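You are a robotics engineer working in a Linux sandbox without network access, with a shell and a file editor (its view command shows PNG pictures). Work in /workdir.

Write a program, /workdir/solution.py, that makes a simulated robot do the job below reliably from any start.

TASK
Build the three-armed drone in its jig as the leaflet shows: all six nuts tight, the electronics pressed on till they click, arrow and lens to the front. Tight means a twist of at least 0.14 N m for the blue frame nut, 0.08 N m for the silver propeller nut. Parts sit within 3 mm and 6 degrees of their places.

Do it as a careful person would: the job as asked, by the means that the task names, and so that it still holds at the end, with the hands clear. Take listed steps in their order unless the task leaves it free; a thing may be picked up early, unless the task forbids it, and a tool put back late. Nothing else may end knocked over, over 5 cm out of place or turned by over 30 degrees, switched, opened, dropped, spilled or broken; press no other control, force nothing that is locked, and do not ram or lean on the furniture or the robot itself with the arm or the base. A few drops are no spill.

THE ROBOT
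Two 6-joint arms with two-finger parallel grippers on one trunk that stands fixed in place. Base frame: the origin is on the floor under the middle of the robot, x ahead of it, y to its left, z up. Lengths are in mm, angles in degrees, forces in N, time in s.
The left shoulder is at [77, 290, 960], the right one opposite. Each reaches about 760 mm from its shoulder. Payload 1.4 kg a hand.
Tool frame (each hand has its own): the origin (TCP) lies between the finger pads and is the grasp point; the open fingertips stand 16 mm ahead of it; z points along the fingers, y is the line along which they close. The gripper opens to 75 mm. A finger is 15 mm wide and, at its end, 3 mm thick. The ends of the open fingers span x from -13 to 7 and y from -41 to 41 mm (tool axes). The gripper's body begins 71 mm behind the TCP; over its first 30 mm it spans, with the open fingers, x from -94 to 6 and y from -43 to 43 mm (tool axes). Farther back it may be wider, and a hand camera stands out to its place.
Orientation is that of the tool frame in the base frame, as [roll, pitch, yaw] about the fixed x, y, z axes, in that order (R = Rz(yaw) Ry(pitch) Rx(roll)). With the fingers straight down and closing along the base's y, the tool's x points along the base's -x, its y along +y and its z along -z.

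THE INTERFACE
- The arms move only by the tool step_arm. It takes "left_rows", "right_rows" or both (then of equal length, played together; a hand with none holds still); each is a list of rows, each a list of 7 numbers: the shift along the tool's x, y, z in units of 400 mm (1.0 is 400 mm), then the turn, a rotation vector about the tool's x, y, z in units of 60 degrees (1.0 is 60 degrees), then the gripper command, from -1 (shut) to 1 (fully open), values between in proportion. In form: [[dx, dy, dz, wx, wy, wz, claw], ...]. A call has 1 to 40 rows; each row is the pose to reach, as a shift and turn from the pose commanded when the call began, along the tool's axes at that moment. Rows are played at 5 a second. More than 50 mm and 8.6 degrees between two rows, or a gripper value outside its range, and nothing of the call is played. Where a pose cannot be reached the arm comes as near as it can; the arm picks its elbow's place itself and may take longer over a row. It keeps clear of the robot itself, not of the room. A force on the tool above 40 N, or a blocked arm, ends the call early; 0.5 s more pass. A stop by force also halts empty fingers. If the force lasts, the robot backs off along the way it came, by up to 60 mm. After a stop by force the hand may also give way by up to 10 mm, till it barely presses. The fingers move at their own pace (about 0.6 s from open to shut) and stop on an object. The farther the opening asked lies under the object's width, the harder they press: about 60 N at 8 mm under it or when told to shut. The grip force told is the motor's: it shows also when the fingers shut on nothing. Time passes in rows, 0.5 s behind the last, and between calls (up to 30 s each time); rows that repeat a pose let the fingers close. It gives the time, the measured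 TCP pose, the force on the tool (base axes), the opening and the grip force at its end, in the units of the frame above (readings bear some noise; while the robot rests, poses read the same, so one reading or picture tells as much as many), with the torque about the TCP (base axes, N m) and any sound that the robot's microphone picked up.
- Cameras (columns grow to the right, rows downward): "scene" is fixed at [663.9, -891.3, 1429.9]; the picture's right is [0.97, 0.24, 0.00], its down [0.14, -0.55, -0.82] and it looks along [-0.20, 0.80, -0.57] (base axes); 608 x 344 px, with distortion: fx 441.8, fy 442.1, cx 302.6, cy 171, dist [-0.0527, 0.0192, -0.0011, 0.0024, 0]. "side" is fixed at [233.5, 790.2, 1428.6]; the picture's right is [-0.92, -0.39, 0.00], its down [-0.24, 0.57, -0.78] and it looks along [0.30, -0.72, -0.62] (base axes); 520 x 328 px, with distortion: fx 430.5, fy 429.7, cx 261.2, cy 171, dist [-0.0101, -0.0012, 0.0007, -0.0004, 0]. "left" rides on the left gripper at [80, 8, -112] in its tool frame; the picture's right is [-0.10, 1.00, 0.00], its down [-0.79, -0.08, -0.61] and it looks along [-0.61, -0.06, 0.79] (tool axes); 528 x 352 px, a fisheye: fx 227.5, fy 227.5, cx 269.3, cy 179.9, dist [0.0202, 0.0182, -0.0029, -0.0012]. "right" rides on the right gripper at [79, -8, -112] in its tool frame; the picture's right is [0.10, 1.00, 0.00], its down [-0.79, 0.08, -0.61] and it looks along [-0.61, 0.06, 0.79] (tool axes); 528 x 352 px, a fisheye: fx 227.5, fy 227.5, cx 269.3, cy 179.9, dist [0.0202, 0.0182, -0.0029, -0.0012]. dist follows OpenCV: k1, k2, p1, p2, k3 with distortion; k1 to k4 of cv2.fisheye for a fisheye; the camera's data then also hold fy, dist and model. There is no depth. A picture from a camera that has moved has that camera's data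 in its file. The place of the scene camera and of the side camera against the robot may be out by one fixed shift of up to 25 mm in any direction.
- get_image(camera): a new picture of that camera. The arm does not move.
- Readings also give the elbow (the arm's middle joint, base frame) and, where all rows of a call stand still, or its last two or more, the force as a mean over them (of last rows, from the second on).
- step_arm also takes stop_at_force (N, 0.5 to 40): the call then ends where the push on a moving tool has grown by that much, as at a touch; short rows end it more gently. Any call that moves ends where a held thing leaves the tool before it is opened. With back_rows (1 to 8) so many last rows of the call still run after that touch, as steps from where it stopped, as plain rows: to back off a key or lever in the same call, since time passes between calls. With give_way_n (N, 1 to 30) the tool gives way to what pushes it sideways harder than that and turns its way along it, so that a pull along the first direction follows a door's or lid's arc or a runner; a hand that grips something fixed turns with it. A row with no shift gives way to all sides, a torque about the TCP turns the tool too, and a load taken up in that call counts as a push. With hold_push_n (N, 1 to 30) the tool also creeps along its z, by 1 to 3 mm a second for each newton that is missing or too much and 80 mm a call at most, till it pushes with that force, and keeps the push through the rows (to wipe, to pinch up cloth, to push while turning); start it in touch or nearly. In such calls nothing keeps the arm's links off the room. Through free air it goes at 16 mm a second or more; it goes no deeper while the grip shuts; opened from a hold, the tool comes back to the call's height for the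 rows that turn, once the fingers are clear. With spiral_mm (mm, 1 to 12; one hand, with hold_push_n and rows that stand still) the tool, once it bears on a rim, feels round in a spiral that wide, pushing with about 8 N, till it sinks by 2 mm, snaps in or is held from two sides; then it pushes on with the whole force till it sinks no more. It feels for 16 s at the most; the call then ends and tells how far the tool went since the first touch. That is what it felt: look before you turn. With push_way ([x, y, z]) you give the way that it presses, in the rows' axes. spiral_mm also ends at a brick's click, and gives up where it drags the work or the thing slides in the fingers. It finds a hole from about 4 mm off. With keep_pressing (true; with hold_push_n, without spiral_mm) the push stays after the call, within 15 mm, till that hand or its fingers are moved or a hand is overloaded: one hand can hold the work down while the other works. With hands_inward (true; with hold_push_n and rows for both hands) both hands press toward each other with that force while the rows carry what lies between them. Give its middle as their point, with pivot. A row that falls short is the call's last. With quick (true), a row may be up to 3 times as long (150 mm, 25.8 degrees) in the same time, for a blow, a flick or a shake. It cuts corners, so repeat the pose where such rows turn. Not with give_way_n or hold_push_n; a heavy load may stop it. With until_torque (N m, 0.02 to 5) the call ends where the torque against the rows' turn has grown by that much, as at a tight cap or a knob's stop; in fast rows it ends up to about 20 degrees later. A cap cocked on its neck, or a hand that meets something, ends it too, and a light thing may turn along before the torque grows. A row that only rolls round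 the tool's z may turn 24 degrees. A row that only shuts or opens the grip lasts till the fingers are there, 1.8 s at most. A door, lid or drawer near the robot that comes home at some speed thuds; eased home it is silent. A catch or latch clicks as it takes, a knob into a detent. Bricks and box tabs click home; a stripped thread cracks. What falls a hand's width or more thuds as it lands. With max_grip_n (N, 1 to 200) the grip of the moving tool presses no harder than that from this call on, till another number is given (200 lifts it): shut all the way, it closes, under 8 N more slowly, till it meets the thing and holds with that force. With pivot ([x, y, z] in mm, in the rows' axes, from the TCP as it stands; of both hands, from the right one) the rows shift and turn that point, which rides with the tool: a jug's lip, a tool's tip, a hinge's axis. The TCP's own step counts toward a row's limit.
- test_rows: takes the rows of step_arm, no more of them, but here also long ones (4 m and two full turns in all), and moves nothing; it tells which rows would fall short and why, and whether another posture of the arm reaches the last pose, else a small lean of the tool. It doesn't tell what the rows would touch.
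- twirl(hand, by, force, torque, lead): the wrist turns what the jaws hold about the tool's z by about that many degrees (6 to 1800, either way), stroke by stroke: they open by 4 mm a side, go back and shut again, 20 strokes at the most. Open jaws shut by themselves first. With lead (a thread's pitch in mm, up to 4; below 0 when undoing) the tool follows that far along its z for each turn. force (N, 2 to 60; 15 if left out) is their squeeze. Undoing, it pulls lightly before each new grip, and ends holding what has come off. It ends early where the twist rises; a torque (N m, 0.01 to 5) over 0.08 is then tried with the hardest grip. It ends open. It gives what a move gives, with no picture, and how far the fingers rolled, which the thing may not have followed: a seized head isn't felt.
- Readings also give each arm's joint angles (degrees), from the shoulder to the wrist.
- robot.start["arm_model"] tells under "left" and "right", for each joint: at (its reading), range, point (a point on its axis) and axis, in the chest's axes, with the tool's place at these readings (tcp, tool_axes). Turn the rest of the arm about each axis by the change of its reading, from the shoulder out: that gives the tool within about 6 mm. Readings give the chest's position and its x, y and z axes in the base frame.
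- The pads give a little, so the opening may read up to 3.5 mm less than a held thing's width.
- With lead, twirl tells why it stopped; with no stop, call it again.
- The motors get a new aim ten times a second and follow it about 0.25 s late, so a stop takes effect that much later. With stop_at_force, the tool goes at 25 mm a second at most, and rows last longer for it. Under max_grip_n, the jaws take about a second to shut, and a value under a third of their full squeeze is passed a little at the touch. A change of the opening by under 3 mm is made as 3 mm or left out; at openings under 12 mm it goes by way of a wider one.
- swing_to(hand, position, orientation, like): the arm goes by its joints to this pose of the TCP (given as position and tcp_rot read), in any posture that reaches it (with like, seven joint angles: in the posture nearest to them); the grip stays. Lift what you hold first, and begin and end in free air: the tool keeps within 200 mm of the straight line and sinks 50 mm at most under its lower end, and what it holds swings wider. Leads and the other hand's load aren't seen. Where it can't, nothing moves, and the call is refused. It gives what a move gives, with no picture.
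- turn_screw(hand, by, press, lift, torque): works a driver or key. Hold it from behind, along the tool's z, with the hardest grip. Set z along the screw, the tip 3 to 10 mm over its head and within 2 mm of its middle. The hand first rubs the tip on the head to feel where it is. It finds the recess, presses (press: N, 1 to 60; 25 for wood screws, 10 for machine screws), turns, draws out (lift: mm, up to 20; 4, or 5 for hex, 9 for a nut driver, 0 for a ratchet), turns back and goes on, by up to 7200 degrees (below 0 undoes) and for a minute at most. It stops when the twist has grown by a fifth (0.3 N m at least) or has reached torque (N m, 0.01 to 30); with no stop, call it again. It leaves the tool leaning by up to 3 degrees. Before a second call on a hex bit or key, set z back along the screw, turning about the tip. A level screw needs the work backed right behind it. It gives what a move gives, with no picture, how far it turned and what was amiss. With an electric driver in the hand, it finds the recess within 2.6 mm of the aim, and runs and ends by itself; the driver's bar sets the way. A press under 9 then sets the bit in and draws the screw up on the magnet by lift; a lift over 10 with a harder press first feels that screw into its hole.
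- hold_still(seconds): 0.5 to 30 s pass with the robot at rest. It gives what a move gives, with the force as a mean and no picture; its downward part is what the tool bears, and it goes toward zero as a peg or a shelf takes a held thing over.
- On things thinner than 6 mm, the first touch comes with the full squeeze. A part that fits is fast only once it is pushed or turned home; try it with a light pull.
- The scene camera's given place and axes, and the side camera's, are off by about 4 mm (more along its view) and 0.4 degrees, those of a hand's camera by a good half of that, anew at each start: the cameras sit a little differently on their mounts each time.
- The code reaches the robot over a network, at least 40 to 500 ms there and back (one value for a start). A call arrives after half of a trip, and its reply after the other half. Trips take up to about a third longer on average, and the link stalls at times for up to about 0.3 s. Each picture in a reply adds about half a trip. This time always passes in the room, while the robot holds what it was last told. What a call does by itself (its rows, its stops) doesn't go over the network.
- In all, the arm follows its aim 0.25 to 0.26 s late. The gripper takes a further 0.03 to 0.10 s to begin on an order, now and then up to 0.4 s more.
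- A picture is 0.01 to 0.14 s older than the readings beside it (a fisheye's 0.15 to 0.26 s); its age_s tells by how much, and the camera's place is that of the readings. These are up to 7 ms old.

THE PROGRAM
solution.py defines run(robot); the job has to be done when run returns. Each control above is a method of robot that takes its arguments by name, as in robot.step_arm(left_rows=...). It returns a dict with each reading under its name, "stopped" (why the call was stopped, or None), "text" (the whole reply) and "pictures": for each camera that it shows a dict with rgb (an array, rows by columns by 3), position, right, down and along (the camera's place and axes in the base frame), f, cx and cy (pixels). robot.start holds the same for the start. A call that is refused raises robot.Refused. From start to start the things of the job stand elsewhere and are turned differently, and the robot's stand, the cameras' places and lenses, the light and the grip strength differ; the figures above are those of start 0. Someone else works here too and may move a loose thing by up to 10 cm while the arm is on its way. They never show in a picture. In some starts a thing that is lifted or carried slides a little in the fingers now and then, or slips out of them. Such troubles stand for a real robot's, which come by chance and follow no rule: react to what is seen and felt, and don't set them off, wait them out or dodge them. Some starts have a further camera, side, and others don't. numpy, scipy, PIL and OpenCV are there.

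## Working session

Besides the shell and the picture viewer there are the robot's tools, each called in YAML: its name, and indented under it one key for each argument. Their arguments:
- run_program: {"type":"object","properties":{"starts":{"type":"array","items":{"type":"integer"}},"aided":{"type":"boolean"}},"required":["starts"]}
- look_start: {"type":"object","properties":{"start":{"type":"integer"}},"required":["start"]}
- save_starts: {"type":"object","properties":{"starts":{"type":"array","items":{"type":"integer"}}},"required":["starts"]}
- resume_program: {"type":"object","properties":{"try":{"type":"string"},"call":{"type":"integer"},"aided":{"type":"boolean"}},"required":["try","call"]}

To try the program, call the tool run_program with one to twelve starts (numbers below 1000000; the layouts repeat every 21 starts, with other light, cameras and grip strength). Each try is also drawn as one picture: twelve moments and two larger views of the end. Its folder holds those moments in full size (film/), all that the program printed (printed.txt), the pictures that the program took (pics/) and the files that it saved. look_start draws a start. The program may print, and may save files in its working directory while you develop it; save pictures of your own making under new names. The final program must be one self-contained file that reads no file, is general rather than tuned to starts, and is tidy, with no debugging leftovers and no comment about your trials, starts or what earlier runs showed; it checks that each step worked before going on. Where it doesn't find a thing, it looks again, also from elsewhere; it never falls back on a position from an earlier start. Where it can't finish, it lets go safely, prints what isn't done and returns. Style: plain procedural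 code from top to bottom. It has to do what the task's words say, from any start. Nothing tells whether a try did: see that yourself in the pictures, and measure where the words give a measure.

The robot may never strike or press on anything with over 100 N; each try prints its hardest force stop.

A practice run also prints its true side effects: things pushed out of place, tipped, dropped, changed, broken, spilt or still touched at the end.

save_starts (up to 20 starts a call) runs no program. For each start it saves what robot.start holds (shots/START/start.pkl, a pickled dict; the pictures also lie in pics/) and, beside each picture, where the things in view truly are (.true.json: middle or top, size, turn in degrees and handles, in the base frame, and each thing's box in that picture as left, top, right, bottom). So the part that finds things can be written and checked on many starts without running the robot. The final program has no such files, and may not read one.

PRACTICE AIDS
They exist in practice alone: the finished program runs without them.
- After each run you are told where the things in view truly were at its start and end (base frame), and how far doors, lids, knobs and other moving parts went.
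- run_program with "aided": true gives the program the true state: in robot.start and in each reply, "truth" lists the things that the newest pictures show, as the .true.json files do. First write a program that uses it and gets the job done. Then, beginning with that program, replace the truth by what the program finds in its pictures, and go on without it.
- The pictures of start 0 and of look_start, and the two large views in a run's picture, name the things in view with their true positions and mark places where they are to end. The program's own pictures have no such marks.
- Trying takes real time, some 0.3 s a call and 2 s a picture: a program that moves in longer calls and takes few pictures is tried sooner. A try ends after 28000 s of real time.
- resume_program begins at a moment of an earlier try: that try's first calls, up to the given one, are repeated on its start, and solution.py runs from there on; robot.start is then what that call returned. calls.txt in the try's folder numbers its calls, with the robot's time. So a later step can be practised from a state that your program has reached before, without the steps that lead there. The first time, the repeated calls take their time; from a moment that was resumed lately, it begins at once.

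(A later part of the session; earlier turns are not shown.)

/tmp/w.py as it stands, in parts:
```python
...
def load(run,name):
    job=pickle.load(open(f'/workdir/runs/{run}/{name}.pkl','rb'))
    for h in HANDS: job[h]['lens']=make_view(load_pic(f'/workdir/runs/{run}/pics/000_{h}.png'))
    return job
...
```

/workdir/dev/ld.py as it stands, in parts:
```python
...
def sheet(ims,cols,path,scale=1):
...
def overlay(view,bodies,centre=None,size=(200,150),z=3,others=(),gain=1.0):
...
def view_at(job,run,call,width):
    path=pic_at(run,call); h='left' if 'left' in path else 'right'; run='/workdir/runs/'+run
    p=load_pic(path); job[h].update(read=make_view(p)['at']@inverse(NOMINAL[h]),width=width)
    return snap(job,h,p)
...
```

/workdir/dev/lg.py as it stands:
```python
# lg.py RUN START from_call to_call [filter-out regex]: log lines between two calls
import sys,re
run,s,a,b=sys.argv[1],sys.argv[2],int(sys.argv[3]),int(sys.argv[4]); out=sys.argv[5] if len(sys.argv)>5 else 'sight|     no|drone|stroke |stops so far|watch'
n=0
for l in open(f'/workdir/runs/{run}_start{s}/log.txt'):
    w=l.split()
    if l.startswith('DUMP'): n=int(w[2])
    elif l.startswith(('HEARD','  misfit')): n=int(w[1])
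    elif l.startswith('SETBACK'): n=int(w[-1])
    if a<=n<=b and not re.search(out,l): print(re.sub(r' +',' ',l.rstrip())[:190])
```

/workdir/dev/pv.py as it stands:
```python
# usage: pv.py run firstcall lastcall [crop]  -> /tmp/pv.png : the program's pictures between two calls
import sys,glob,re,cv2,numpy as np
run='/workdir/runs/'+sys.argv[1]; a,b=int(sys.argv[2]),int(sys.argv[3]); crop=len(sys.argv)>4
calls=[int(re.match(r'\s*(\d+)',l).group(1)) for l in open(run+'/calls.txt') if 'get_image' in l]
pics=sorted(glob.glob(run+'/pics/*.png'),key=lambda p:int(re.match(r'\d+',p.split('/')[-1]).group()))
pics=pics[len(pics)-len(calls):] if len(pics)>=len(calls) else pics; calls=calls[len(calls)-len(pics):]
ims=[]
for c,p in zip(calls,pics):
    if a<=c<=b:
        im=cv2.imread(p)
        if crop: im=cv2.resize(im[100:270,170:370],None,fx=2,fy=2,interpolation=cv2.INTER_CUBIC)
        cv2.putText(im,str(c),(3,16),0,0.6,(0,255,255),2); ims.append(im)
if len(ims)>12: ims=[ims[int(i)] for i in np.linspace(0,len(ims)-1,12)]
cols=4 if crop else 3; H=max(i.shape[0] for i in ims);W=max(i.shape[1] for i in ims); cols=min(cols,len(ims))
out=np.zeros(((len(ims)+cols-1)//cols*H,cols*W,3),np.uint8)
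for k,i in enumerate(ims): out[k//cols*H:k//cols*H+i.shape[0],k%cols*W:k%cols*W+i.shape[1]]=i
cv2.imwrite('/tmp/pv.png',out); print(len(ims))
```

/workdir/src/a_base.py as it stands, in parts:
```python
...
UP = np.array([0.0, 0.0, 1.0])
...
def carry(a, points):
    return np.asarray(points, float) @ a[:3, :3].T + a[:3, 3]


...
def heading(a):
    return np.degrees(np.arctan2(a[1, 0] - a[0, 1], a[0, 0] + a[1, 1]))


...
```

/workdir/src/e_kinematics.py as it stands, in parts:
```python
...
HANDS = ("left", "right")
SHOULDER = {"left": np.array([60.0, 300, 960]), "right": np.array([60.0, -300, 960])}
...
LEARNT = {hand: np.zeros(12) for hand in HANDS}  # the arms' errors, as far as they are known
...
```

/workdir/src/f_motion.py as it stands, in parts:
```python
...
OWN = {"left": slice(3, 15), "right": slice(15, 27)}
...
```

View /tmp/a.png

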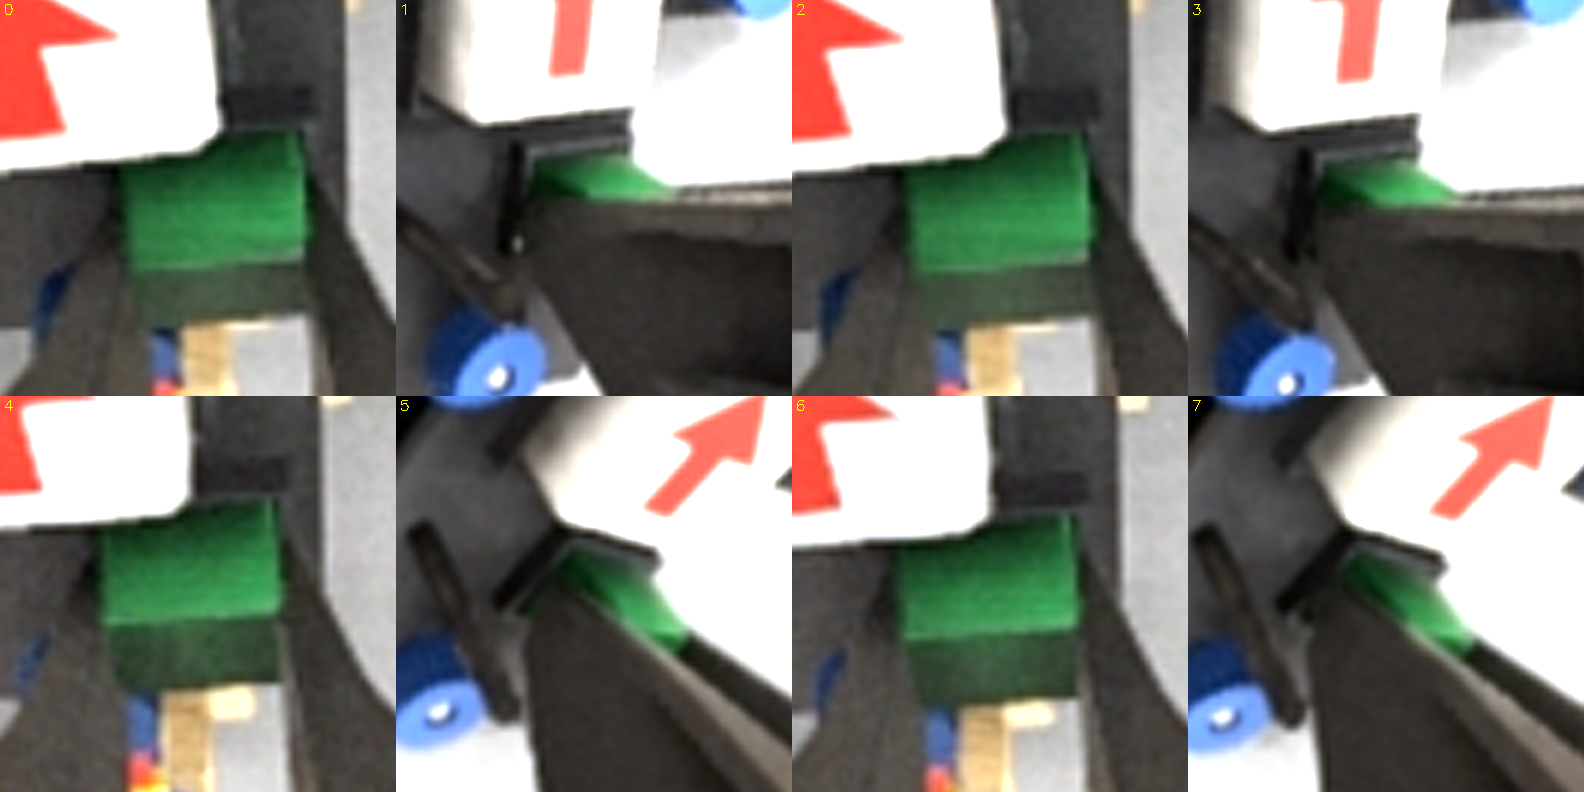

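```bash
cd /workdir; python dev/lg.py 046 12 946 972 '     no|drone|held|corner|depth' | cut -c1-230 | sed -n '5,24p'; echo; python dev/lg.py 046 10 625 644 '     no|drone|held|corner|depth|stops so' | cut -c1-150 | tail -9; echo;  python dev/lg.py 046 27 877 902 '     no|drone|held|corner|depth|stops so' | cut -c1-150 | tail -18; grep -n "^9[4-7][0-9] \|^ *9[4-7][0-9] " runs/046_start12/calls.txt | grep get_im | cut -c1-60
```

```text
HEARD 949 1815.6 ['stops so far: 8']
 unloaded [ 0.99 0.52 0.86 -0.52 0.01 0.04] [-0.6 -0.7 0.9]
 sight [0.71 0.81] [1819. 1538.] [-0.69 -1.81 0.37 0.07 -0.14 -0.16] [-0.03 0.35 -0.08 -0.07 -0.27 -0.09]
 misfit 951 [ 0.06 0.08 -0.27 1.08 -0.12 0.19] F [-0.6 -0.7 0.9] lag [ 5.31 -2.82 9.83] at [38.2 14.3 44.98]
HEARD 952 1818.1 ['stops so far: 8']
HEARD 953 1820.3 ['stops so far: 8']
 sight [0.76 0.81] [1832. 1544.] [-1.08 -0.62 -1.16 -0.01 0.14 0.04] [-0.26 0.12 -0.19 -0.03 -0.17 -0.05]
CHECK receiver 0.69 [-1.07 -0.03 0.51 -1.14 2.02 -1.94]
TOP PRESS left
HEARD 956 1824.8 ['stops so far: 8']
HEARD 957 1828.3 ['stops so far: 8']
HEARD 958 1831.1 ['stops so far: 8']
 sight [0.71] [2051.] [ 0.5 0.6 -0.69 0.07 -0.01 -0.06]
HEARD 960 1835.2 ['stops so far: 8']
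HEARD 961 1836.6 ['stops so far: 8']
 press 5 [-0.22 -0.19 -1.65 0.01 0.22 -0.03] [0.6 0.4 4.5]
HEARD 962 1838.1 ['stops so far: 8']
 press 8 [-0.61 0.09 -2.3 -0.15 0.08 0.13] [ 0.5 -0.7 7.8]
HEARD 963 1839.5 ['stops so far: 8']
 press 11 [-1.3 -0.38 -3.47 -0.11 0.17 0.03] [0.1 0.8 9.6]

 sight [0.74 0.7 ] [1949. 1536.] [-0.43 0.3 -0.85 0.18 -0.06 0.01] [-0.32 0.05 -0.22 0.05 0.04 -0.04]
CHECK receiver 0.75 [ 0.28 0.32 -0.48 -0.23 -0.58 0.14]
TOP PRESS right
 sight [0.72] [1856.] [-0.31 0.97 -0.52 -0.04 -0.16 0.12]
 press 5 [-0.7 0.11 -0.7 -0. 0. 0.1 ] [-0.5 -0.2 5.4]
 press 8 [-1. -0.29 -1.29 -0.13 0.04 0.07] [-0.6 0.2 7.4]
 press 11 [-0.69 -0.69 -1.42 -0.14 0.26 -0. ] [ 1.8 1.7 12.6]
 press 14 [-2.17 1.35 -2.21 -0.35 0.26 0.23] [ 0.7 -0.4 12. ]
 press 17 [-2.48 -0.97 -4.04 -0.54 0.61 0.13] [-0.2 0.8 14.2]

 press 17 [ 7.86 -0.01 4.78 0.49 -2.06 -0.86] [ 1. -0.6 -0.2]
 unloaded [ 1.67 -0.92 0.71 -0.29 -0.3 -0.38] [-1.1 -1.3 1.4]
 sight [0.75 0.72] [2010. 1333.] [ 0.46 -1.29 0.02 0.09 -0.07 -0.1 ] [-0.33 0.59 -0.13 -0.02 -0.07 0.19]
 misfit 882 [-1.21 -0.45 -0.02 0.44 0.01 -0.21] F [-1.1 -1.3 1.4] lag [ 9.68 4.3 12.69] at [39.67 14.66 44.61]
 sight [0.78 0.72] [1953. 1454.] [-0.84 -0.95 -1.15 0.11 -0.2 0.03] [ 0.07 0.65 -0.03 -0.02 -0.06 0.07]
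CHECK receiver 0.54 [ 1.56 0.61 -1.14 -0.16 -0.37 0.19]
TOP PRESS left
 sight [0.67] [2183.] [ 1.1 0.52 0.13 0.36 -0.12 0.04]
 press 5 [ 0. 1.42 -1.4 0.13 0.05 0.03] [-2.7 0.9 5.2]
 press 8 [-0.1 1.72 -1.7 0.13 0.05 0.03] [-0.5 0.4 5.8]
 press 11 [-0. 2.43 -2.1 0.26 0.1 0.17] [ 1.5 -0.8 9. ]
 press 14 [-0.68 2. -2.65 0.51 0.42 0.1 ] [-0.5 -0.5 13.3]
 press 17 [-1.3 2.11 -3.09 0.38 0.15 0.1 ] [ 0.7 0.1 16.4]
 press 20 [-1.88 2.7 -3.73 0.51 0.42 0.1 ] [ 0.4 0.2 18. ]
 press 23 [-2.46 4.72 -5.58 0.8 0.82 0.33] [ 0.7 -0.8 21.3]
 press 26 [-3.43 6.01 -6.63 1.18 1.19 0.3 ] [-0.3 -0.2 22.9]
 press 29 [-4.63 5.59 -9.44 1.23 1.28 0.2 ] [-0.3 0.2 25.9]
950:950 1815.7 s get_image
951:951 1815.9 s get_image
954:954 1820.4 s get_image
955:955 1820.6 s get_image
959:959 1831.2 s get_image
977:977 1859.3 s get_image
```

```bash
cd /workdir; cat > /tmp/a.py <<'E'
exec(open('/workdir/dev/ld.py').read())
import re
ims=[]
for run,a,b in (('046_start12',954,1030),('046_start27',883,960),('046_start10',630,650)):
    f=glob.glob('/workdir/runs/%s/held10*'%(run))[-1]
    job=pickle.load(open(f,'rb')); LEARNT.update({h:job['model'][OWN[h]] for h in HANDS})
    calls=[int(l.split()[0]) for l in open('/workdir/runs/%s/calls.txt'%run) if 'get_image' in l]
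    calls=[c for c in calls if a<=c<=b][:4]; print(run,calls)
    for c in calls:
        v=view_at(job,run,c,17)
        cen=carry(job['jig'],[38,15,55])
        ims.append(overlay(v,[],cen,(100,90),4,gain=1.4))
sheet(ims,4,'/tmp/a.png')
E
python /tmp/a.py; python dev/lg.py 046 12 963 972 '     no|drone|held|corner|depth|stops so far: 8.]' | cut -c1-330 | sed -n '1,14p'
```

```text
046_start12 [954, 955, 959, 977]
046_start27 [885, 886, 890, 908]
046_start10 [630, 633, 634, 638]
 press 11 [-1.3 -0.38 -3.47 -0.11 0.17 0.03] [0.1 0.8 9.6]
 press 14 [-1.32 -0.28 -4.55 -0.14 0.3 0.1 ] [-0.7 0.2 13.7]
 press 17 [-1.15 0.41 -5.26 0. 0.57 0.2 ] [ 1.5 -0.8 15.7]
 press 20 [-2.25 -0.06 -6.47 0.06 0.87 0.07] [ 0.7 0.1 19.7]
 press 23 [-3.36 0.34 -7.9 0.07 1.09 0.03] [-0.8 -0.1 21.9]
 press 26 [ -5.28 0.48 -10.12 0.35 1.62 0.04] [ 0.3 -0.8 24.3]
 press 29 [ -6.08 0.68 -12.31 0.27 1.66 0.01] [-0.4 -0.5 27.3]
HEARD 970 1850.0 ['stops so far: 9', 'stopped in row 4 (left hand): the arm was blocked (hand on something outside); the commanded pose is now the measured one']
HEARD 971 1850.8 ['stops so far: 9']
HEARD 972 1851.7 ['stops so far: 9']
 press 32 [ 3.14 -1.26 0.34 -0.65 -0.89 0.32] [-0.8 0.5 1.3]
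```

View /tmp/a.png

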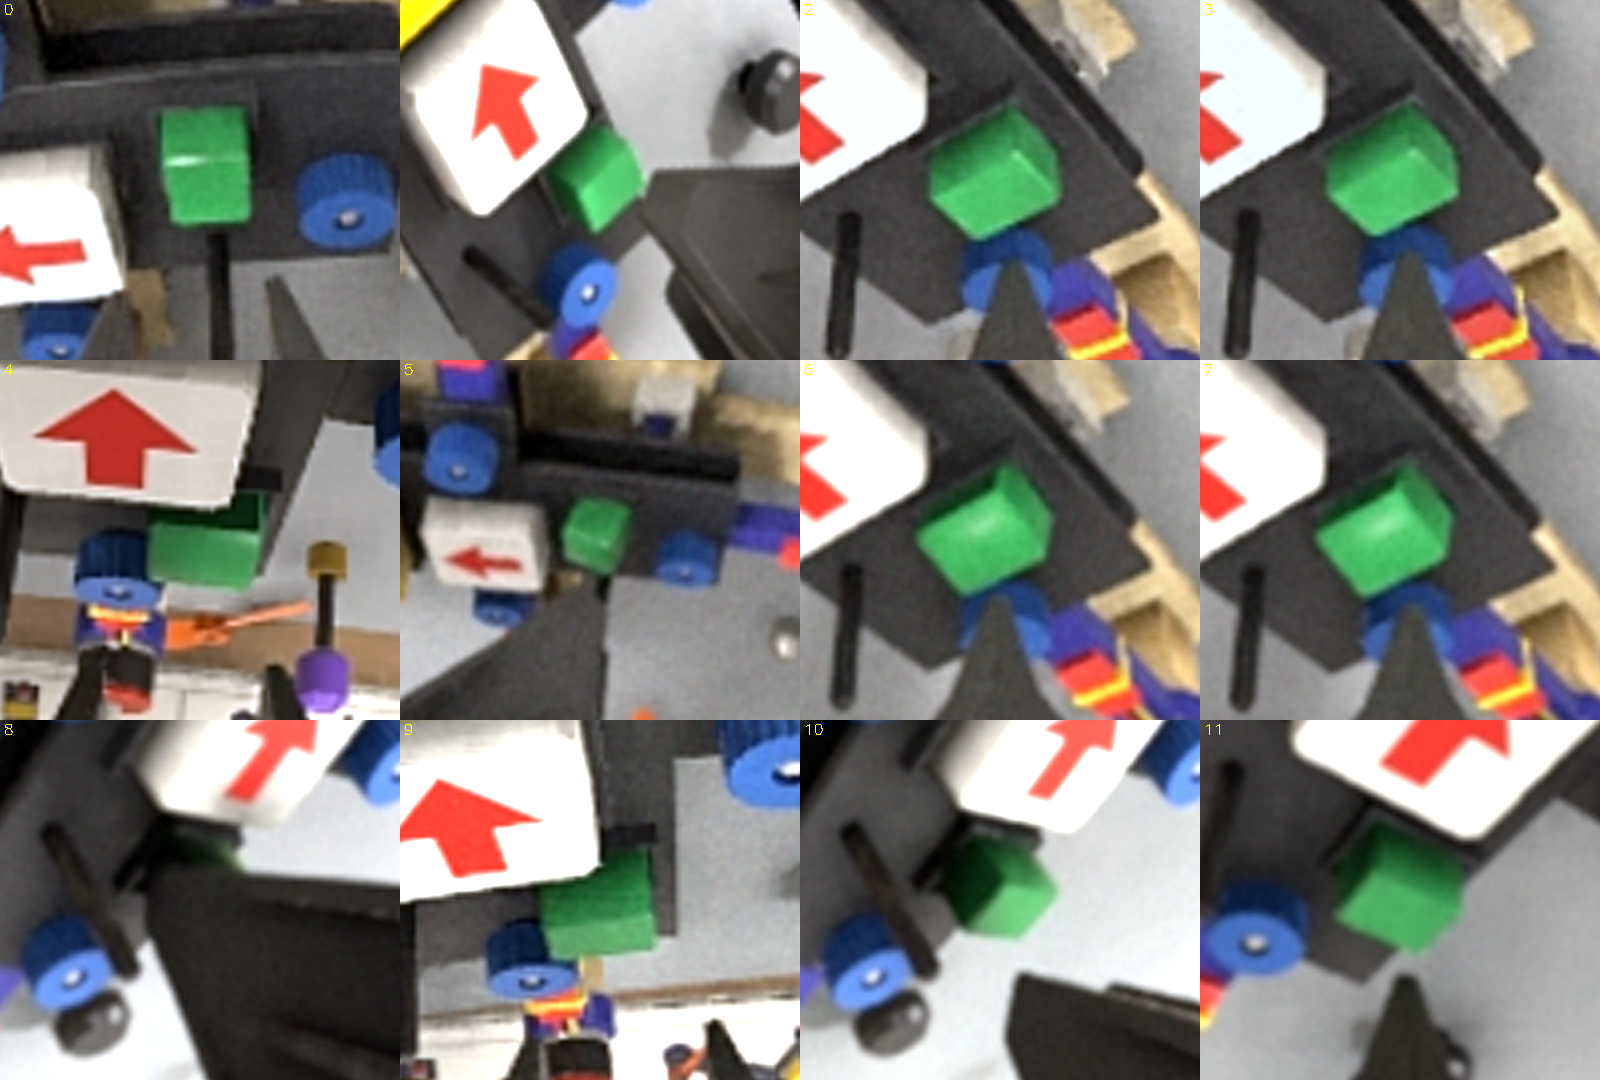

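```bash
cd /workdir; cat > /tmp/a.py <<'E'
exec(open('/workdir/dev/ld.py').read())
import re
ims=[]
for run in ('046_start27','046_start12','046_start15','046_start10','046_start11','046_start19'):
    calls=[int(l.split()[0]) for l in open('/workdir/runs/%s/calls.txt'%run) if 'get_image' in l]
    fs=sorted(glob.glob('/workdir/runs/%s/held10*'%(run)),key=lambda f:int(f.split('_')[-1][:-4]))
    for f in ([fs[0],fs[-1]] if len(fs)>1 else fs):
        job=pickle.load(open(f,'rb')); LEARNT.update({h:job['model'][OWN[h]] for h in HANDS})
        n=int(f.split('_')[-1][:-4]); part=[job[h]['held'] for h in HANDS if job[h]['held']][0]
        for c in [c for c in calls if c<=n][-3:-1]:
            v=view_at(job,run,c,30)
            ims.append(overlay(v,[],part['at'][:3,3]+7*UP,(50,50),5,gain=1.2))
        print(run,n)
sheet(ims,6,'/tmp/a.png')
E
python /tmp/a.py; python dev/lg.py 046 27 800 830 '     no|drone|held|corner|depth|stops so|sight' | cut -c1-200
```

```text
046_start27 741
046_start27 830
046_start12 622
046_start12 923
046_start15 732
046_start15 1186
046_start10 604
046_start11 722
046_start19 711
 watch [607.08 181.35 846.57] [-2.11 -2.5 1.99 0.05 -0.12 -0.09]
 misfit 804 [-0.79 -0.83 -9.68 -0.17 0.15 -0.49] F [ 0.3 -1. 0.1] lag [0.42 0.66 4.69] at [40.09 16.93 55.97]
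 misfit 809 [ 1.84 -2.16 -5.03 0.12 0.53 0.4 ] F [0.8 0.1 3.4] lag [15.39 12.11 24.66] at [35.85 16.26 49.21]
SETBACK the receiver does not go onto its seat 809
 put down [-25.91 0.43 51.34 -11.22 -5.72 -19.76] [2.1 0.7 0. ]
 found receiver 0.95 0.77 [ 508.73 -152.89 742.05] 125.31 0.06
PLAN receiver right 1.66 True (0, 180, 31, 7.5) [512.17 38.7 ]
take receiver right (0, 180, 31, 7.5) 0.71 [ 0.13 0.92 0.01 0.01 -0.09 3.13] [ 508.86 -151.98 742.06]
 TRUTH silver propeller nut [ 116.93 -147. 8. ] [16.0, 16.0, 19.0] 15.23 {'tilt': 0, 'foot_top_z': [742.0, 761.0]}
 miss [-1.91 0.7 -1.71] 0.71 None 2.26
 miss [0.04 0.61 2.27] 0.71 1.04 2.26
 miss [ 0.63 0.09 -0.82] 0.71 1.04 2.26
 width 16.9 [ 0.15 0.55 0.87 -0.04 0.1 -0.19]
 slid [-1. -0.04 -0.32 -0.03 0.35 -0. ] 0.76
```

View /tmp/a.png

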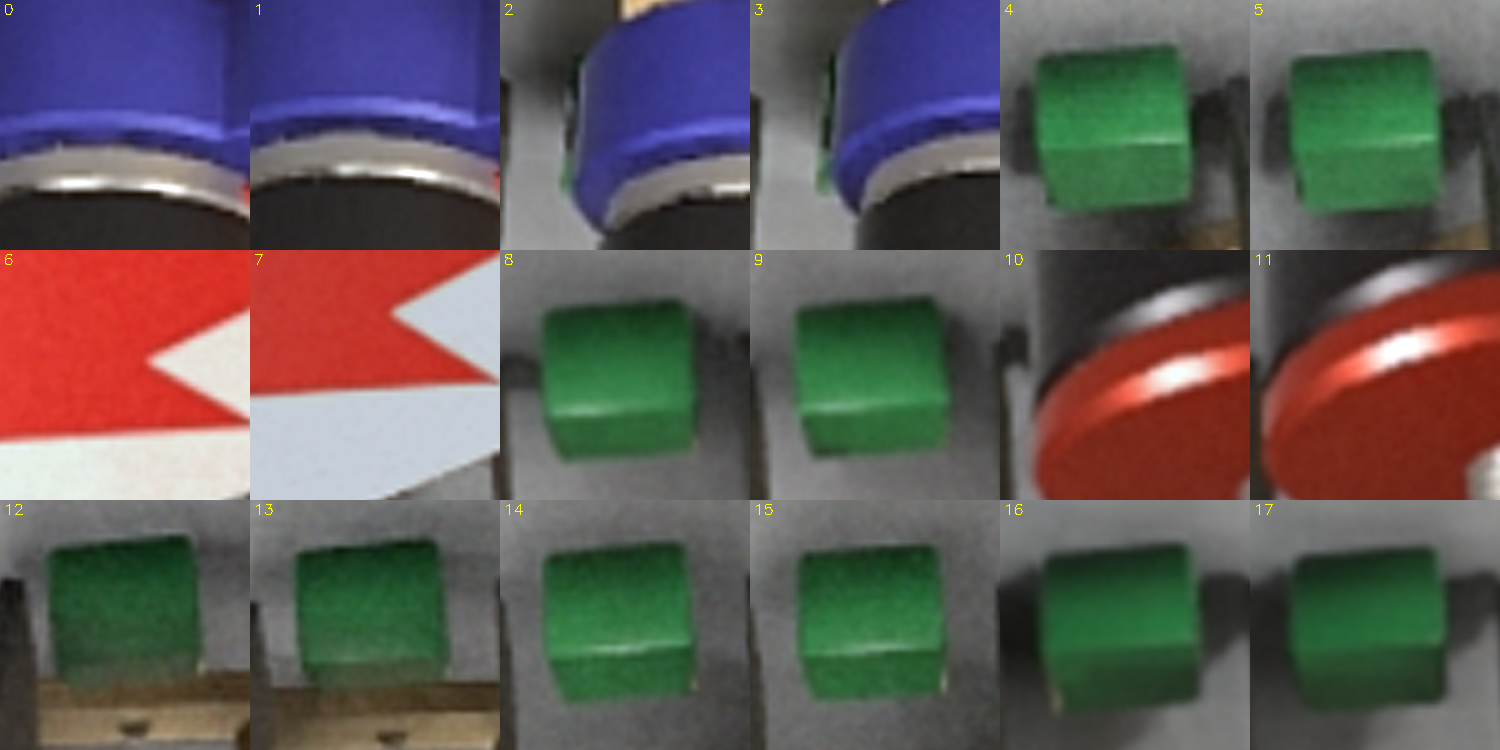

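```bash
cd /workdir; python dev/sm.py 046 27 | tail -8 | cut -c1-300; grep -n "pop\|thud\|passed its limit" runs/046_start27/log.txt | cut -c1-200;  grep -h "put down" runs/046_start*/log.txt | awk '{gsub(/[\[\]]/," "); if ($5>8 || $5<-8) print}' | cut -c1-100; python dev/lg.py 046 39 840 890 '     no|drone|corner|stops so|sight|press 1' | cut -c1-160 | head -50
```

```text
 12@1021 t2024: GPS L3.....pppp <snap 1055>p ck0.8
 13@1060 t2088: prop R-3.... ck0.73
 14@1088 t2143: prop R-15(stage){1,225,50,4} prop R1..... ck0.85
 15@1136 t2254: prop L-19(stage){7,180,50,2.5} prop L-2~....... ck0.87
 16@1190 t2371: prop nut L3... tip0.91. stroke L195 2190 free 0.03 [ 0.02 0. -0.06 0.16 0.19] ck0.89
 17@1247 t2523: prop nut R1... tip1.73. stroke R195 2195 free 0.02 [ 0.06 0. -0.01 0.2 0.18] ck0.89
 18@1304 t2681: prop nut R0... tip1.77.W. stroke L105 <pop 1336> 2195 free 0.01 [0. 0.14 0.16 0.1 0.16] ck0.72 TOPpppppp <blocked 1401>p TOPpppppp <blocked 1416>p TOPpppppppppp TOPppppppppp <blocked 1458>p TOPpppppppppp TOPpppppppppp TOPpppppppppp
 TIME 4583.36 cpu 210.81 sim 3142.1
776:HEARD 706 1458.3 ['heard: pop']
1867:HEARD 1336 2759.4 ['heard: pop', 'stops so far: 5']
  put down   28.48  71.02  70.86   3.75 -20.51  47.05    1.  -1.5  0.  
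  put down    9.49 -24.41  73.91  -5.13   3.17 -14.99   -1.1  0.6  0.9 
  put down  12.32 -3.54 21.95 -0.45 -0.55 -2.91   -3.8 -6.3 14.5 
  put down   13.25 -20.7   68.16   7.94 -23.11  61.9    -3.3  1.8 -0.4 
  put down   44.57 -63.48  76.37 -24.95  -3.21 -52.67   0.4 0.1 0.2 
  put down  -30.33 143.45  78.65  14.14 -12.14  25.75    4.6  5.8 13.  
  put down  -25.91   0.43  51.34 -11.22  -5.72 -19.76   2.1 0.7 0.  
  put down   0.59 75.87 41.38 11.09  2.19 58.27   -0.1 -0.4 -1.6 
 misfit 843 [ 0.52 -0.37 -14.03 -0.11 -0.66 -0. ] F [ 0.2 -0.2 -0.3] lag [1.08 0.5 3.22] at [-77.75 -20.16 62.48]
 depth 0.64 90.4 -0.33
 held [-0.18 -0.23 -0.4 0.22 -0.57 -0.03] 0.78
 misfit 846 [ 0.4 -0.72 -12.19 -0.06 0.72 0. ] F [ 0.1 0. -0.3] lag [0.64 1.39 3.46] at [-77.35 -20.09 60.74]
 depth 0.63 86.4 0.09
 held [-0.04 0.1 -0.03 -0.13 -0.13 0.02] 0.76
 misfit 849 [-0.23 -0.07 -7.03 -0.42 -0.05 -0. ] F [-0.1 -0.1 6.3] lag [1.04 1.07 7.77] at [-77.44 -21.05 55.36]
 depth 0.58 86.4 0.05
 held [ 0.33 -0.13 -0.15 0.09 0.33 -0.04] 0.73
 misfit 852 [ 0.69 0.89 -2.27 -0.01 0.11 0. ] F [ 0.6 -0.2 -0.1] lag [0.42 0.93 3.13] at [-78.67 -20.99 50.84]
 depth 0.6 88.8 0.02
 held [-0.04 -0.03 -0.13 0.08 -0.17 -0.02] 0.75
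 misfit 855 [ 0.54 0.86 -0.33 -0.02 0.24 0. ] F [-0.9 -0.3 3.3] lag [0.28 0.51 6.6 ] at [-78.62 -21.09 48.78]
 press 5 [-0.09 0.8 0.09 0.14 0.14 0.04] [0.1 0. 3.4]
 press 8 [-0.8 0.39 -0.8 0.07 0.07 0.12] [ 1.7 -0.5 6. ]
 press 20 [-4.27 -1.63 -5.78 -0.29 1.11 -0.19] [-0.2 -0.9 16.5]
 press 23 [-4.86 -2.03 -6.08 -0.36 1.18 -0.19] [ 0. -0.7 18. ]
 press 26 [-5.26 -1.84 -6.58 -0.29 1.39 -0.15] [-1.2 -1.3 21.4]
 press 29 [-5.85 -2.04 -7.38 -0.22 1.6 -0.22] [-1.3 -1.2 23.4]
 press 32 [-7.84 -1.86 -8.98 -0.15 1.94 -0.36] [-0.2 -2.5 24.8]
 unloaded [-0.48 -0.11 0.41 -0.35 0.21 0.08] [-0.3 0.3 1.1]
 depth 0.59 88.7 0.28
 held [-0.74 0.02 0.21 0.19 -1. -0.03] 0.73
 misfit 868 [ 0.85 1.18 -0.42 -0.2 0.85 0. ] F [-0.3 0.3 1.1] lag [ 2.5 -0.84 3.98] at [-78.95 -21.08 48.92]
CHECK antenna 0.77 [ 0.39 0.66 -0.58 0.06 -0.7 -0. ]
TOP PRESS left
 press 5 [0. 1.6 0.09 0.2 0.09 0.2 ] [-0.4 -0.6 3.6]
 press 8 [-0.39 1.29 -0.52 0.33 0.25 0.21] [ 0.1 -0.6 7.5]
 press 20 [-8.21 0.93 -6.55 0.32 2.27 -0.19] [-0.8 -1.7 15.4]
 press 23 [-8.71 0.53 -7.05 0.39 2.35 -0.19] [-0.1 -1.5 18.5]
 press 26 [-10.79 -0.39 -7.66 0.26 2.83 -0.2 ] [-0.9 -1.9 21. ]
 press 29 [-11.58 -0.69 -8.26 0.25 2.97 -0.3 ] [-1.2 -1.5 24.5]
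 press 32 [-13.06 -1.2 -8.96 0.13 3.45 -0.31] [-0.1 -1.5 25.6]
 unloaded [-3.63 -1.42 0.9 -0.68 1.05 -0. ] [ 0.2 -0.1 2.2]
TOP PRESS left
 press 5 [-0.3 1.4 -0.3 0.06 0.08 0.2 ] [ 0.9 -0.8 4. ]
 press 8 [-0.39 0.89 -0.71 0.19 0.23 0.1 ] [-0.5 -0.7 8.3]
 press 20 [-6.34 0.65 -5.94 0.3 1.79 0.01] [-0.5 -1.1 15.6]
 press 23 [-7.63 -0.26 -7.23 0.13 2.05 0. ] [-0.3 -1.9 18.1]
 press 26 [-8.32 -0.97 -7.93 0.12 2.19 -0.1 ] [-0.6 -0.9 20.9]
 press 29 [-10.29 -2.08 -8.54 0.06 2.74 -0.31] [-1.1 -1.7 23.3]
 press 32 [-11.37 -2.39 -9.14 -0.13 3.14 -0.22] [-1.5 -2.9 25.7]
 unloaded [-1.54 -1.91 0.82 -0.86 0.68 -0.01] [0.2 0.7 1.8]
TOP PRESS left
 press 5 [-0.19 -0. -0.3 -0.13 0.15 0.1 ] [-0.9 0.4 3.7]
 press 8 [ 0.12 -1.3 -0.19 -0.34 0.11 -0.1 ] [1.6 1.4 7.8]
 press 20 [-0.28 -1.11 -2.29 -0.45 0.4 0.01] [-0.1 -1.2 20.3]
 press 23 [-0.4 -1.01 -2.68 -0.42 0.05 0. ] [-0.1 -0.4 22.2]
 press 26 [-0.49 -1.31 -2.99 -0.47 0.26 0. ] [-0.6 -0.3 24.7]
 press 29 [-2.67 -1.02 -4.39 -0.54 0.83 0.01] [ 0.2 0.2 27.2]
```

```bash
cd /workdir; python dev/lg.py 046 39 829 868 '     no|drone|corner|stops so|sight|held|depth' | cut -c1-160 | grep -v "^ miss\|TRUTH" | head -24;  python dev/lg.py 046 12 1047 1092 '     no|drone|corner|stops so|sight|held|depth' | cut -c1-160 | grep  "PLAN\|hold\|press"; grep -h "  hold " runs/046_start39/log.txt; grep -c "  hold " runs/046_start*/log.txt | tr '\n' ' '; python dev/pv.py 046_start39 850 905
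```

```text
DUMP seat11 829 t 1894.7
PLAN antenna left 5.4 True (0, 0, 10, 7.5) [383.93 249.05]
take antenna left (0, 0, 10, 7.5) 0.93 [ 0.19 0.24 0.92 0.45 0.04 -1.65] [260.31 575.94 742.93]
 width 14.4 [ 0.27 -0.46 0.4 -0.36 0.43 0.24]
 watch [430.02 87.45 832.78] [-3.2 2.48 1.5 0.44 0.15 0.44]
 misfit 843 [ 0.52 -0.37 -14.03 -0.11 -0.66 -0. ] F [ 0.2 -0.2 -0.3] lag [1.08 0.5 3.22] at [-77.75 -20.16 62.48]
 misfit 846 [ 0.4 -0.72 -12.19 -0.06 0.72 0. ] F [ 0.1 0. -0.3] lag [0.64 1.39 3.46] at [-77.35 -20.09 60.74]
 misfit 849 [-0.23 -0.07 -7.03 -0.42 -0.05 -0. ] F [-0.1 -0.1 6.3] lag [1.04 1.07 7.77] at [-77.44 -21.05 55.36]
 misfit 852 [ 0.69 0.89 -2.27 -0.01 0.11 0. ] F [ 0.6 -0.2 -0.1] lag [0.42 0.93 3.13] at [-78.67 -20.99 50.84]
 misfit 855 [ 0.54 0.86 -0.33 -0.02 0.24 0. ] F [-0.9 -0.3 3.3] lag [0.28 0.51 6.6 ] at [-78.62 -21.09 48.78]
 press 5 [-0.09 0.8 0.09 0.14 0.14 0.04] [0.1 0. 3.4]
 press 8 [-0.8 0.39 -0.8 0.07 0.07 0.12] [ 1.7 -0.5 6. ]
 press 11 [-1.3 0.29 -1.4 -0. 0.14 0.02] [ 0.8 -1.9 8.2]
 press 14 [-3.27 -0.93 -4.48 -0.36 0.9 -0.03] [ 0.8 -1.2 9.7]
 press 17 [-3.97 -1.43 -5.28 -0.36 1.04 -0.11] [-0.2 -1.5 12. ]
 press 20 [-4.27 -1.63 -5.78 -0.29 1.11 -0.19] [-0.2 -0.9 16.5]
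 press 23 [-4.86 -2.03 -6.08 -0.36 1.18 -0.19] [ 0. -0.7 18. ]
 press 26 [-5.26 -1.84 -6.58 -0.29 1.39 -0.15] [-1.2 -1.3 21.4]
 press 29 [-5.85 -2.04 -7.38 -0.22 1.6 -0.22] [-1.3 -1.2 23.4]
 press 32 [-7.84 -1.86 -8.98 -0.15 1.94 -0.36] [-0.2 -2.5 24.8]
 unloaded [-0.48 -0.11 0.41 -0.35 0.21 0.08] [-0.3 0.3 1.1]
 misfit 868 [ 0.85 1.18 -0.42 -0.2 0.85 0. ] F [-0.3 0.3 1.1] lag [ 2.5 -0.84 3.98] at [-78.95 -21.08 48.92]
CHECK antenna 0.77 [ 0.39 0.66 -0.58 0.06 -0.7 -0. ]
TOP PRESS left
PLAN antenna left 0.85 True (0, 345, 46, 7.5) [397.98 3.54]
 hold 1 48.28 12.81
 holding lag [20.37 22.47 41.79 7.74 -4.18 -0.42] F [ 0.5 0.4 11.8] T [ 0.05 0.07 -0.01] w 21.6
 press 5 [-1.03 -0.15 -1.66 -0.03 0.3 -0.08] [ 1.4 -0.9 6.4]
 press 8 [-2.17 -0.69 -2.7 -0.14 0.7 -0.12] [0.3 0.5 6.6]
 press 11 [-4.07 -0.75 -4.4 -0.36 0.87 -0.12] [ 0.1 1.6 10. ]
 press 14 [-4.31 -0.04 -5.28 -0.32 1.09 -0.24] [ 0.4 1. 12.6]
 press 17 [-5.13 -0.89 -6.93 -0.35 1.39 -0.31] [ 1.1 0.4 14.3]
runs/046_start10/log.txt:2 runs/046_start11/log.txt:2 runs/046_start12/log.txt:4 runs/046_start15/log.txt:4 runs/046_start16/log.txt:1 runs/046_start19/log.txt:2 runs/046_start27/log.txt:6 runs/046_start29/log.txt:0 runs/046_start3/log.txt:0 runs/046_start38/log.txt:3 runs/046_start39/log.txt:0 runs/046_start7/log.txt:4 10
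```

View /tmp/pv.png

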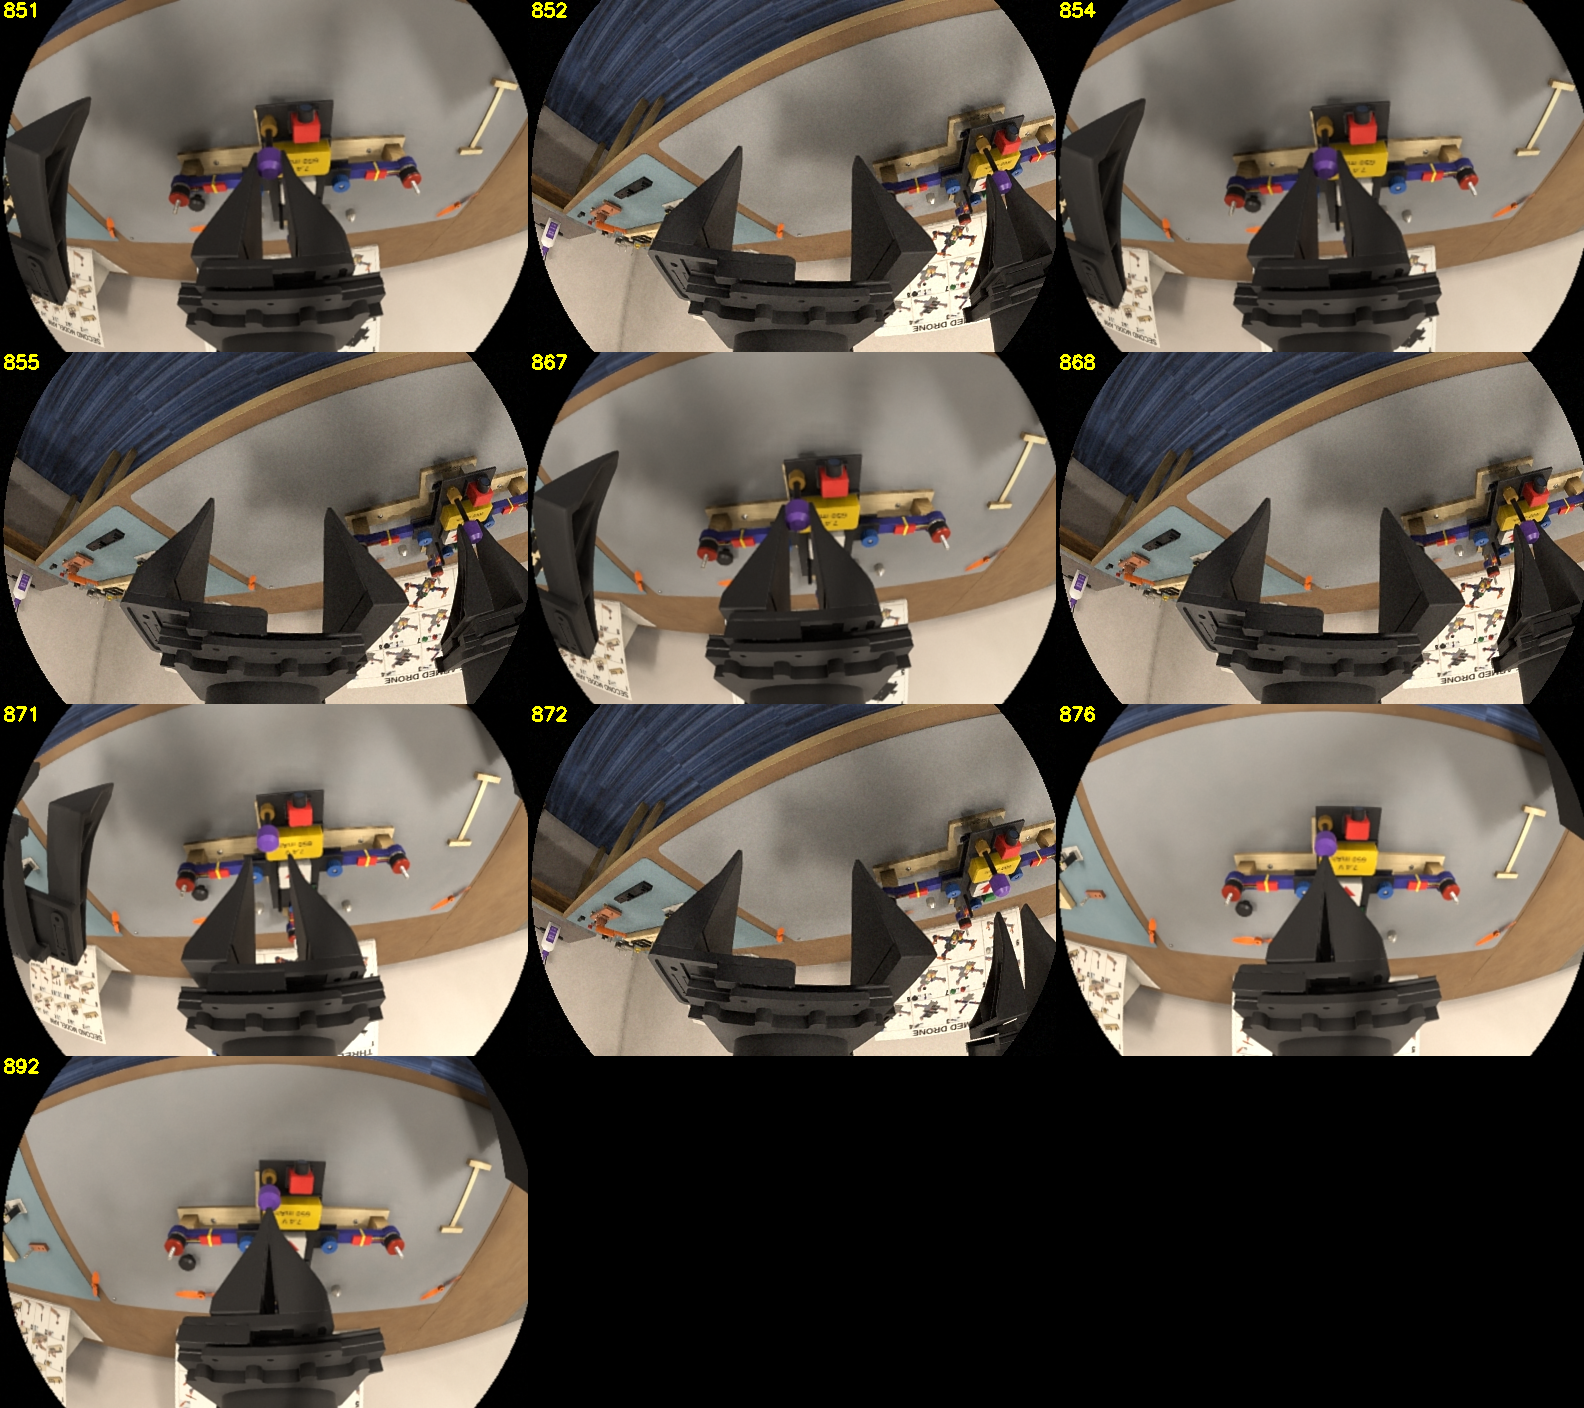

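```bash
cd /workdir; grep -h "CHECK antenna" runs/046_start*/log.txt | cut -c1-80; cat > /tmp/a.py <<'E'
exec(open('/workdir/dev/ld.py').read())
for f in ('046_start39/seat12*','046_start29/seat6*','046_start12/seat12*'):
    job=pickle.load(open(glob.glob('/workdir/runs/'+f)[0],'rb')); LEARNT.update({h:job['model'][OWN[h]] for h in HANDS})
    print(f,job['jig'][:3,3],heading(job['jig']))
    for name,p in (('left motor',[0,126,49]),('right motor',[0,-126,49]),('far motor',[146,0,49]),('antenna',[-78,-21,95]),('camera',[-76,6,63]),('controller',[2,0,57]),('far nut',[64,0,54]),('right nut',[0,-44,54])):
        p=carry(job['jig'],p); print('  ',name,p,[round(np.linalg.norm(p[:2]-SHOULDER[h][:2])) for h in HANDS])
E
python /tmp/a.py; sed -n '/^def jig_shape/,/^$/p;/^def lower/,/^$/p' src/c_models.py | cut -c1-220; grep -n '"jig"\|"lower plate"\|LEGS' src/c_models.py | cut -c1-260
```

```text
CHECK antenna 0.63 [ 1.39  0.14 -0.75  0.31 -0.5   0.  ]
CHECK antenna 0.72 [ 1.28 -0.36 -1.22 -0.62 -1.07  0.  ]
CHECK antenna 0.7 [-0.34  0.36 -2.12  0.74  1.08  0.  ]
CHECK antenna 0.72 [ 1.02  0.37 -0.64  0.29 -2.18 -0.  ]
CHECK antenna 0.71 [ 0.34  0.58 -0.39  1.07 -0.73 -0.  ]
CHECK antenna 0.68 [ 0.3  -0.01 -1.36  0.62 -0.33  0.  ]
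CHECK antenna 0.75 [ 0.82 -1.08 -1.93 -0.14 -0.33  0.  ]
CHECK antenna 0.77 [ 0.39  0.66 -0.58  0.06 -0.7  -0.  ]
CHECK antenna 0.69 [-0.2  -0.3  -1.56 -0.84 -0.16 -0.  ]
046_start39/seat12* [424.13 318.9  743.  ] 45.02718603412078
   left motor [334.99 407.96 792.  ] [295, 759]
   right motor [513.26 229.85 792.  ] [459, 697]
   far motor [527.31 422.19 792.  ] [483, 860]
   antenna [383.85 248.88 838.  ] [328, 637]
   camera [366.17 269.38 806.  ] [308, 646]
   controller [425.54 320.32 800.  ] [366, 720]
   far nut [469.36 364.18 797.  ] [414, 780]
   right nut [455.25 287.81 797.  ] [395, 708]
046_start29/seat6* [389.59  70.21 743.  ] 45.00121039297667
   left motor [300.49 159.31 792.  ] [279, 518]
   right motor [478.68 -18.88 792.  ] [526, 504]
   far motor [492.82 173.45 792.  ] [451, 641]
   antenna [349.28   0.21 838.  ] [417, 417]
   camera [331.6   20.71 806.  ] [390, 420]
   controller [391.    71.63 800.  ] [402, 498]
   far nut [434.84 115.47 797.  ] [418, 560]
   right nut [420.7  39.1 797. ] [445, 495]
046_start12/seat12* [475.41  24.71 743.  ] -0.39366005301801993
   left motor [476.28 150.71 792.  ] [442, 614]
   right motor [ 474.55 -101.28  792.  ] [577, 460]
   far motor [621.41  23.71 792.  ] [626, 648]
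   antenna [397.27   4.25 838.  ] [449, 454]
   camera [399.46  31.24 806.  ] [433, 474]
   controller [477.41  24.7  800.  ] [500, 529]
   far nut [539.41  24.27 797.  ] [553, 579]
   right nut [475.11 -19.28 797.  ] [524, 501]
def jig_shape():
    solids = [solid(rect(-64.2, 64.2, -36.3, 36.3), -0.5, 5, WOOD), solid(rect(-18.3, 18.3, -135.2, 135.2), -0.5, 5, WOOD),
              solid(rect(60, 155.2, -18.3, 18.3), -0.5, 5, WOOD)]
    solids += [solid(rect(x - 10, x + 10, y - 10, y + 10), 5, 30, WOOD) for x, y in ((0, 118), (0, -118), (138.2, 0))]
    solids += [solid(rect(x - 8.2, x + 8.2, y - 8.2, y + 8.2), 5, 27.5, (135, 135, 130), trust=0.3)
               for x in (-50, 50) for y in (-22, 22)]
    return shape(solids)

def lower_plate_shape():
    solids = [solid(chamfered(-61.8, 75.6, 29.8, 2.5), 27.5, 30, CARBON), solid(rect(-11.8, 11.8, -55.7, 55.7), 27.5, 30, CARBON)]
    for stud, pin in zip(STUDS, PINS):
        solids += peg(2.5, 30, 55.5, STEEL, *stud) + [rod(2, 30, 38.4, STEEL, *pin, trust=0.4)]
    return shape(solids)

78:    "jig": jig_shape(), "rest": rest_shape(), "table": table_shape(), "lower plate": lower_plate_shape(), "plate": plate_shape(), "propeller": propeller_shape(),
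```

```bash
cd /workdir; python dev/lg.py 046 19 847 902 '     no|drone|corner|stops so far: ..\]|sight|held|depth' | cut -c1-330 | head -24
```

```text
DUMP seat13 847 t 1743.7
PLAN propeller left -1.9 True (0, 180, 34, 4) [478.15 150.76]
take propeller left (0, 180, 34, 4) 0.91 [-0.24 0.34 0.72 0.03 -0.52 -0.33] [ 414.5 -125.03 743.35]
 TRUTH orange propeller [ -56.48 -150.24 3. ] [101.0, 14.0, 8.0] -3.54 {'tilt': 0, 'foot_top_z': [742.0, 750.0]}
 miss [ 0.93 0.83 -0.97] 0.87 None 0.96
 miss [-2.63 1.69 1.02] 0.82 -1.18 1.5
 miss [ 0.9 -0.78 0.64] 0.78 -0.59 0.99
 width 12.8 [-1.16 -0.7 -0.01 -0.05 0.48 0.35]
 watch [569.01 13.92 922.45] [ 0.06 0.58 2.85 -0.03 -0.24 -0.22]
REFUSED left it found no way there; nothing moved
 slid [-1.88 -0.13 3.09 0.19 -0.98 0.03] 0.83
 misfit 864 [ 0.98 -0.57 -40.37 -0.27 0.1 0. ] F [ 1.5 -0.9 0.1] lag [0. 0. 0.] at [ 1.9 126.92 97.05]
REFUSED left it found no way there; nothing moved
 misfit 867 [ 1. -0.48 -40.6 -0.21 0.14 0. ] F [ 0.4 0.3 -0.2] lag [0. 0. 0.] at [ 1.83 126.75 97.28]
REFUSED left it found no way there; nothing moved
 misfit 870 [ 0.77 -0.66 -40.53 -0.28 0.3 0. ] F [ 0.7 -0.3 0.3] lag [0. 0. 0.] at [ 1.95 126.82 97.28]
REFUSED left it found no way there; nothing moved
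 misfit 873 [ 0.78 -0.73 -40.57 -0.16 0.45 0. ] F [ 1.5 -0.8 -1.2] lag [0. 0. 0.] at [ 1.86 126.8 97.4 ]
REFUSED left it found no way there; nothing moved
 misfit 876 [ 0.84 -0.74 -40.65 0.09 0.51 -0. ] F [ 0.8 -0.1 0.7] lag [0. 0. 0.] at [ 1.86 126.75 97.45]
REFUSED left it found no way there; nothing moved
 misfit 879 [ 0.98 -0.86 -40.82 0.24 0.62 -0. ] F [ 0.5 -0.6 -0.1] lag [0. 0. 0.] at [ 1.8 126.84 97.6 ]
REFUSED left it found no way there; nothing moved
 misfit 882 [ 0.88 -0.9 -40.8 0.34 0.65 -0. ] F [ 0.6 -0.5 -1. ] lag [0. 0. 0.] at [ 1.92 126.84 97.61]
```

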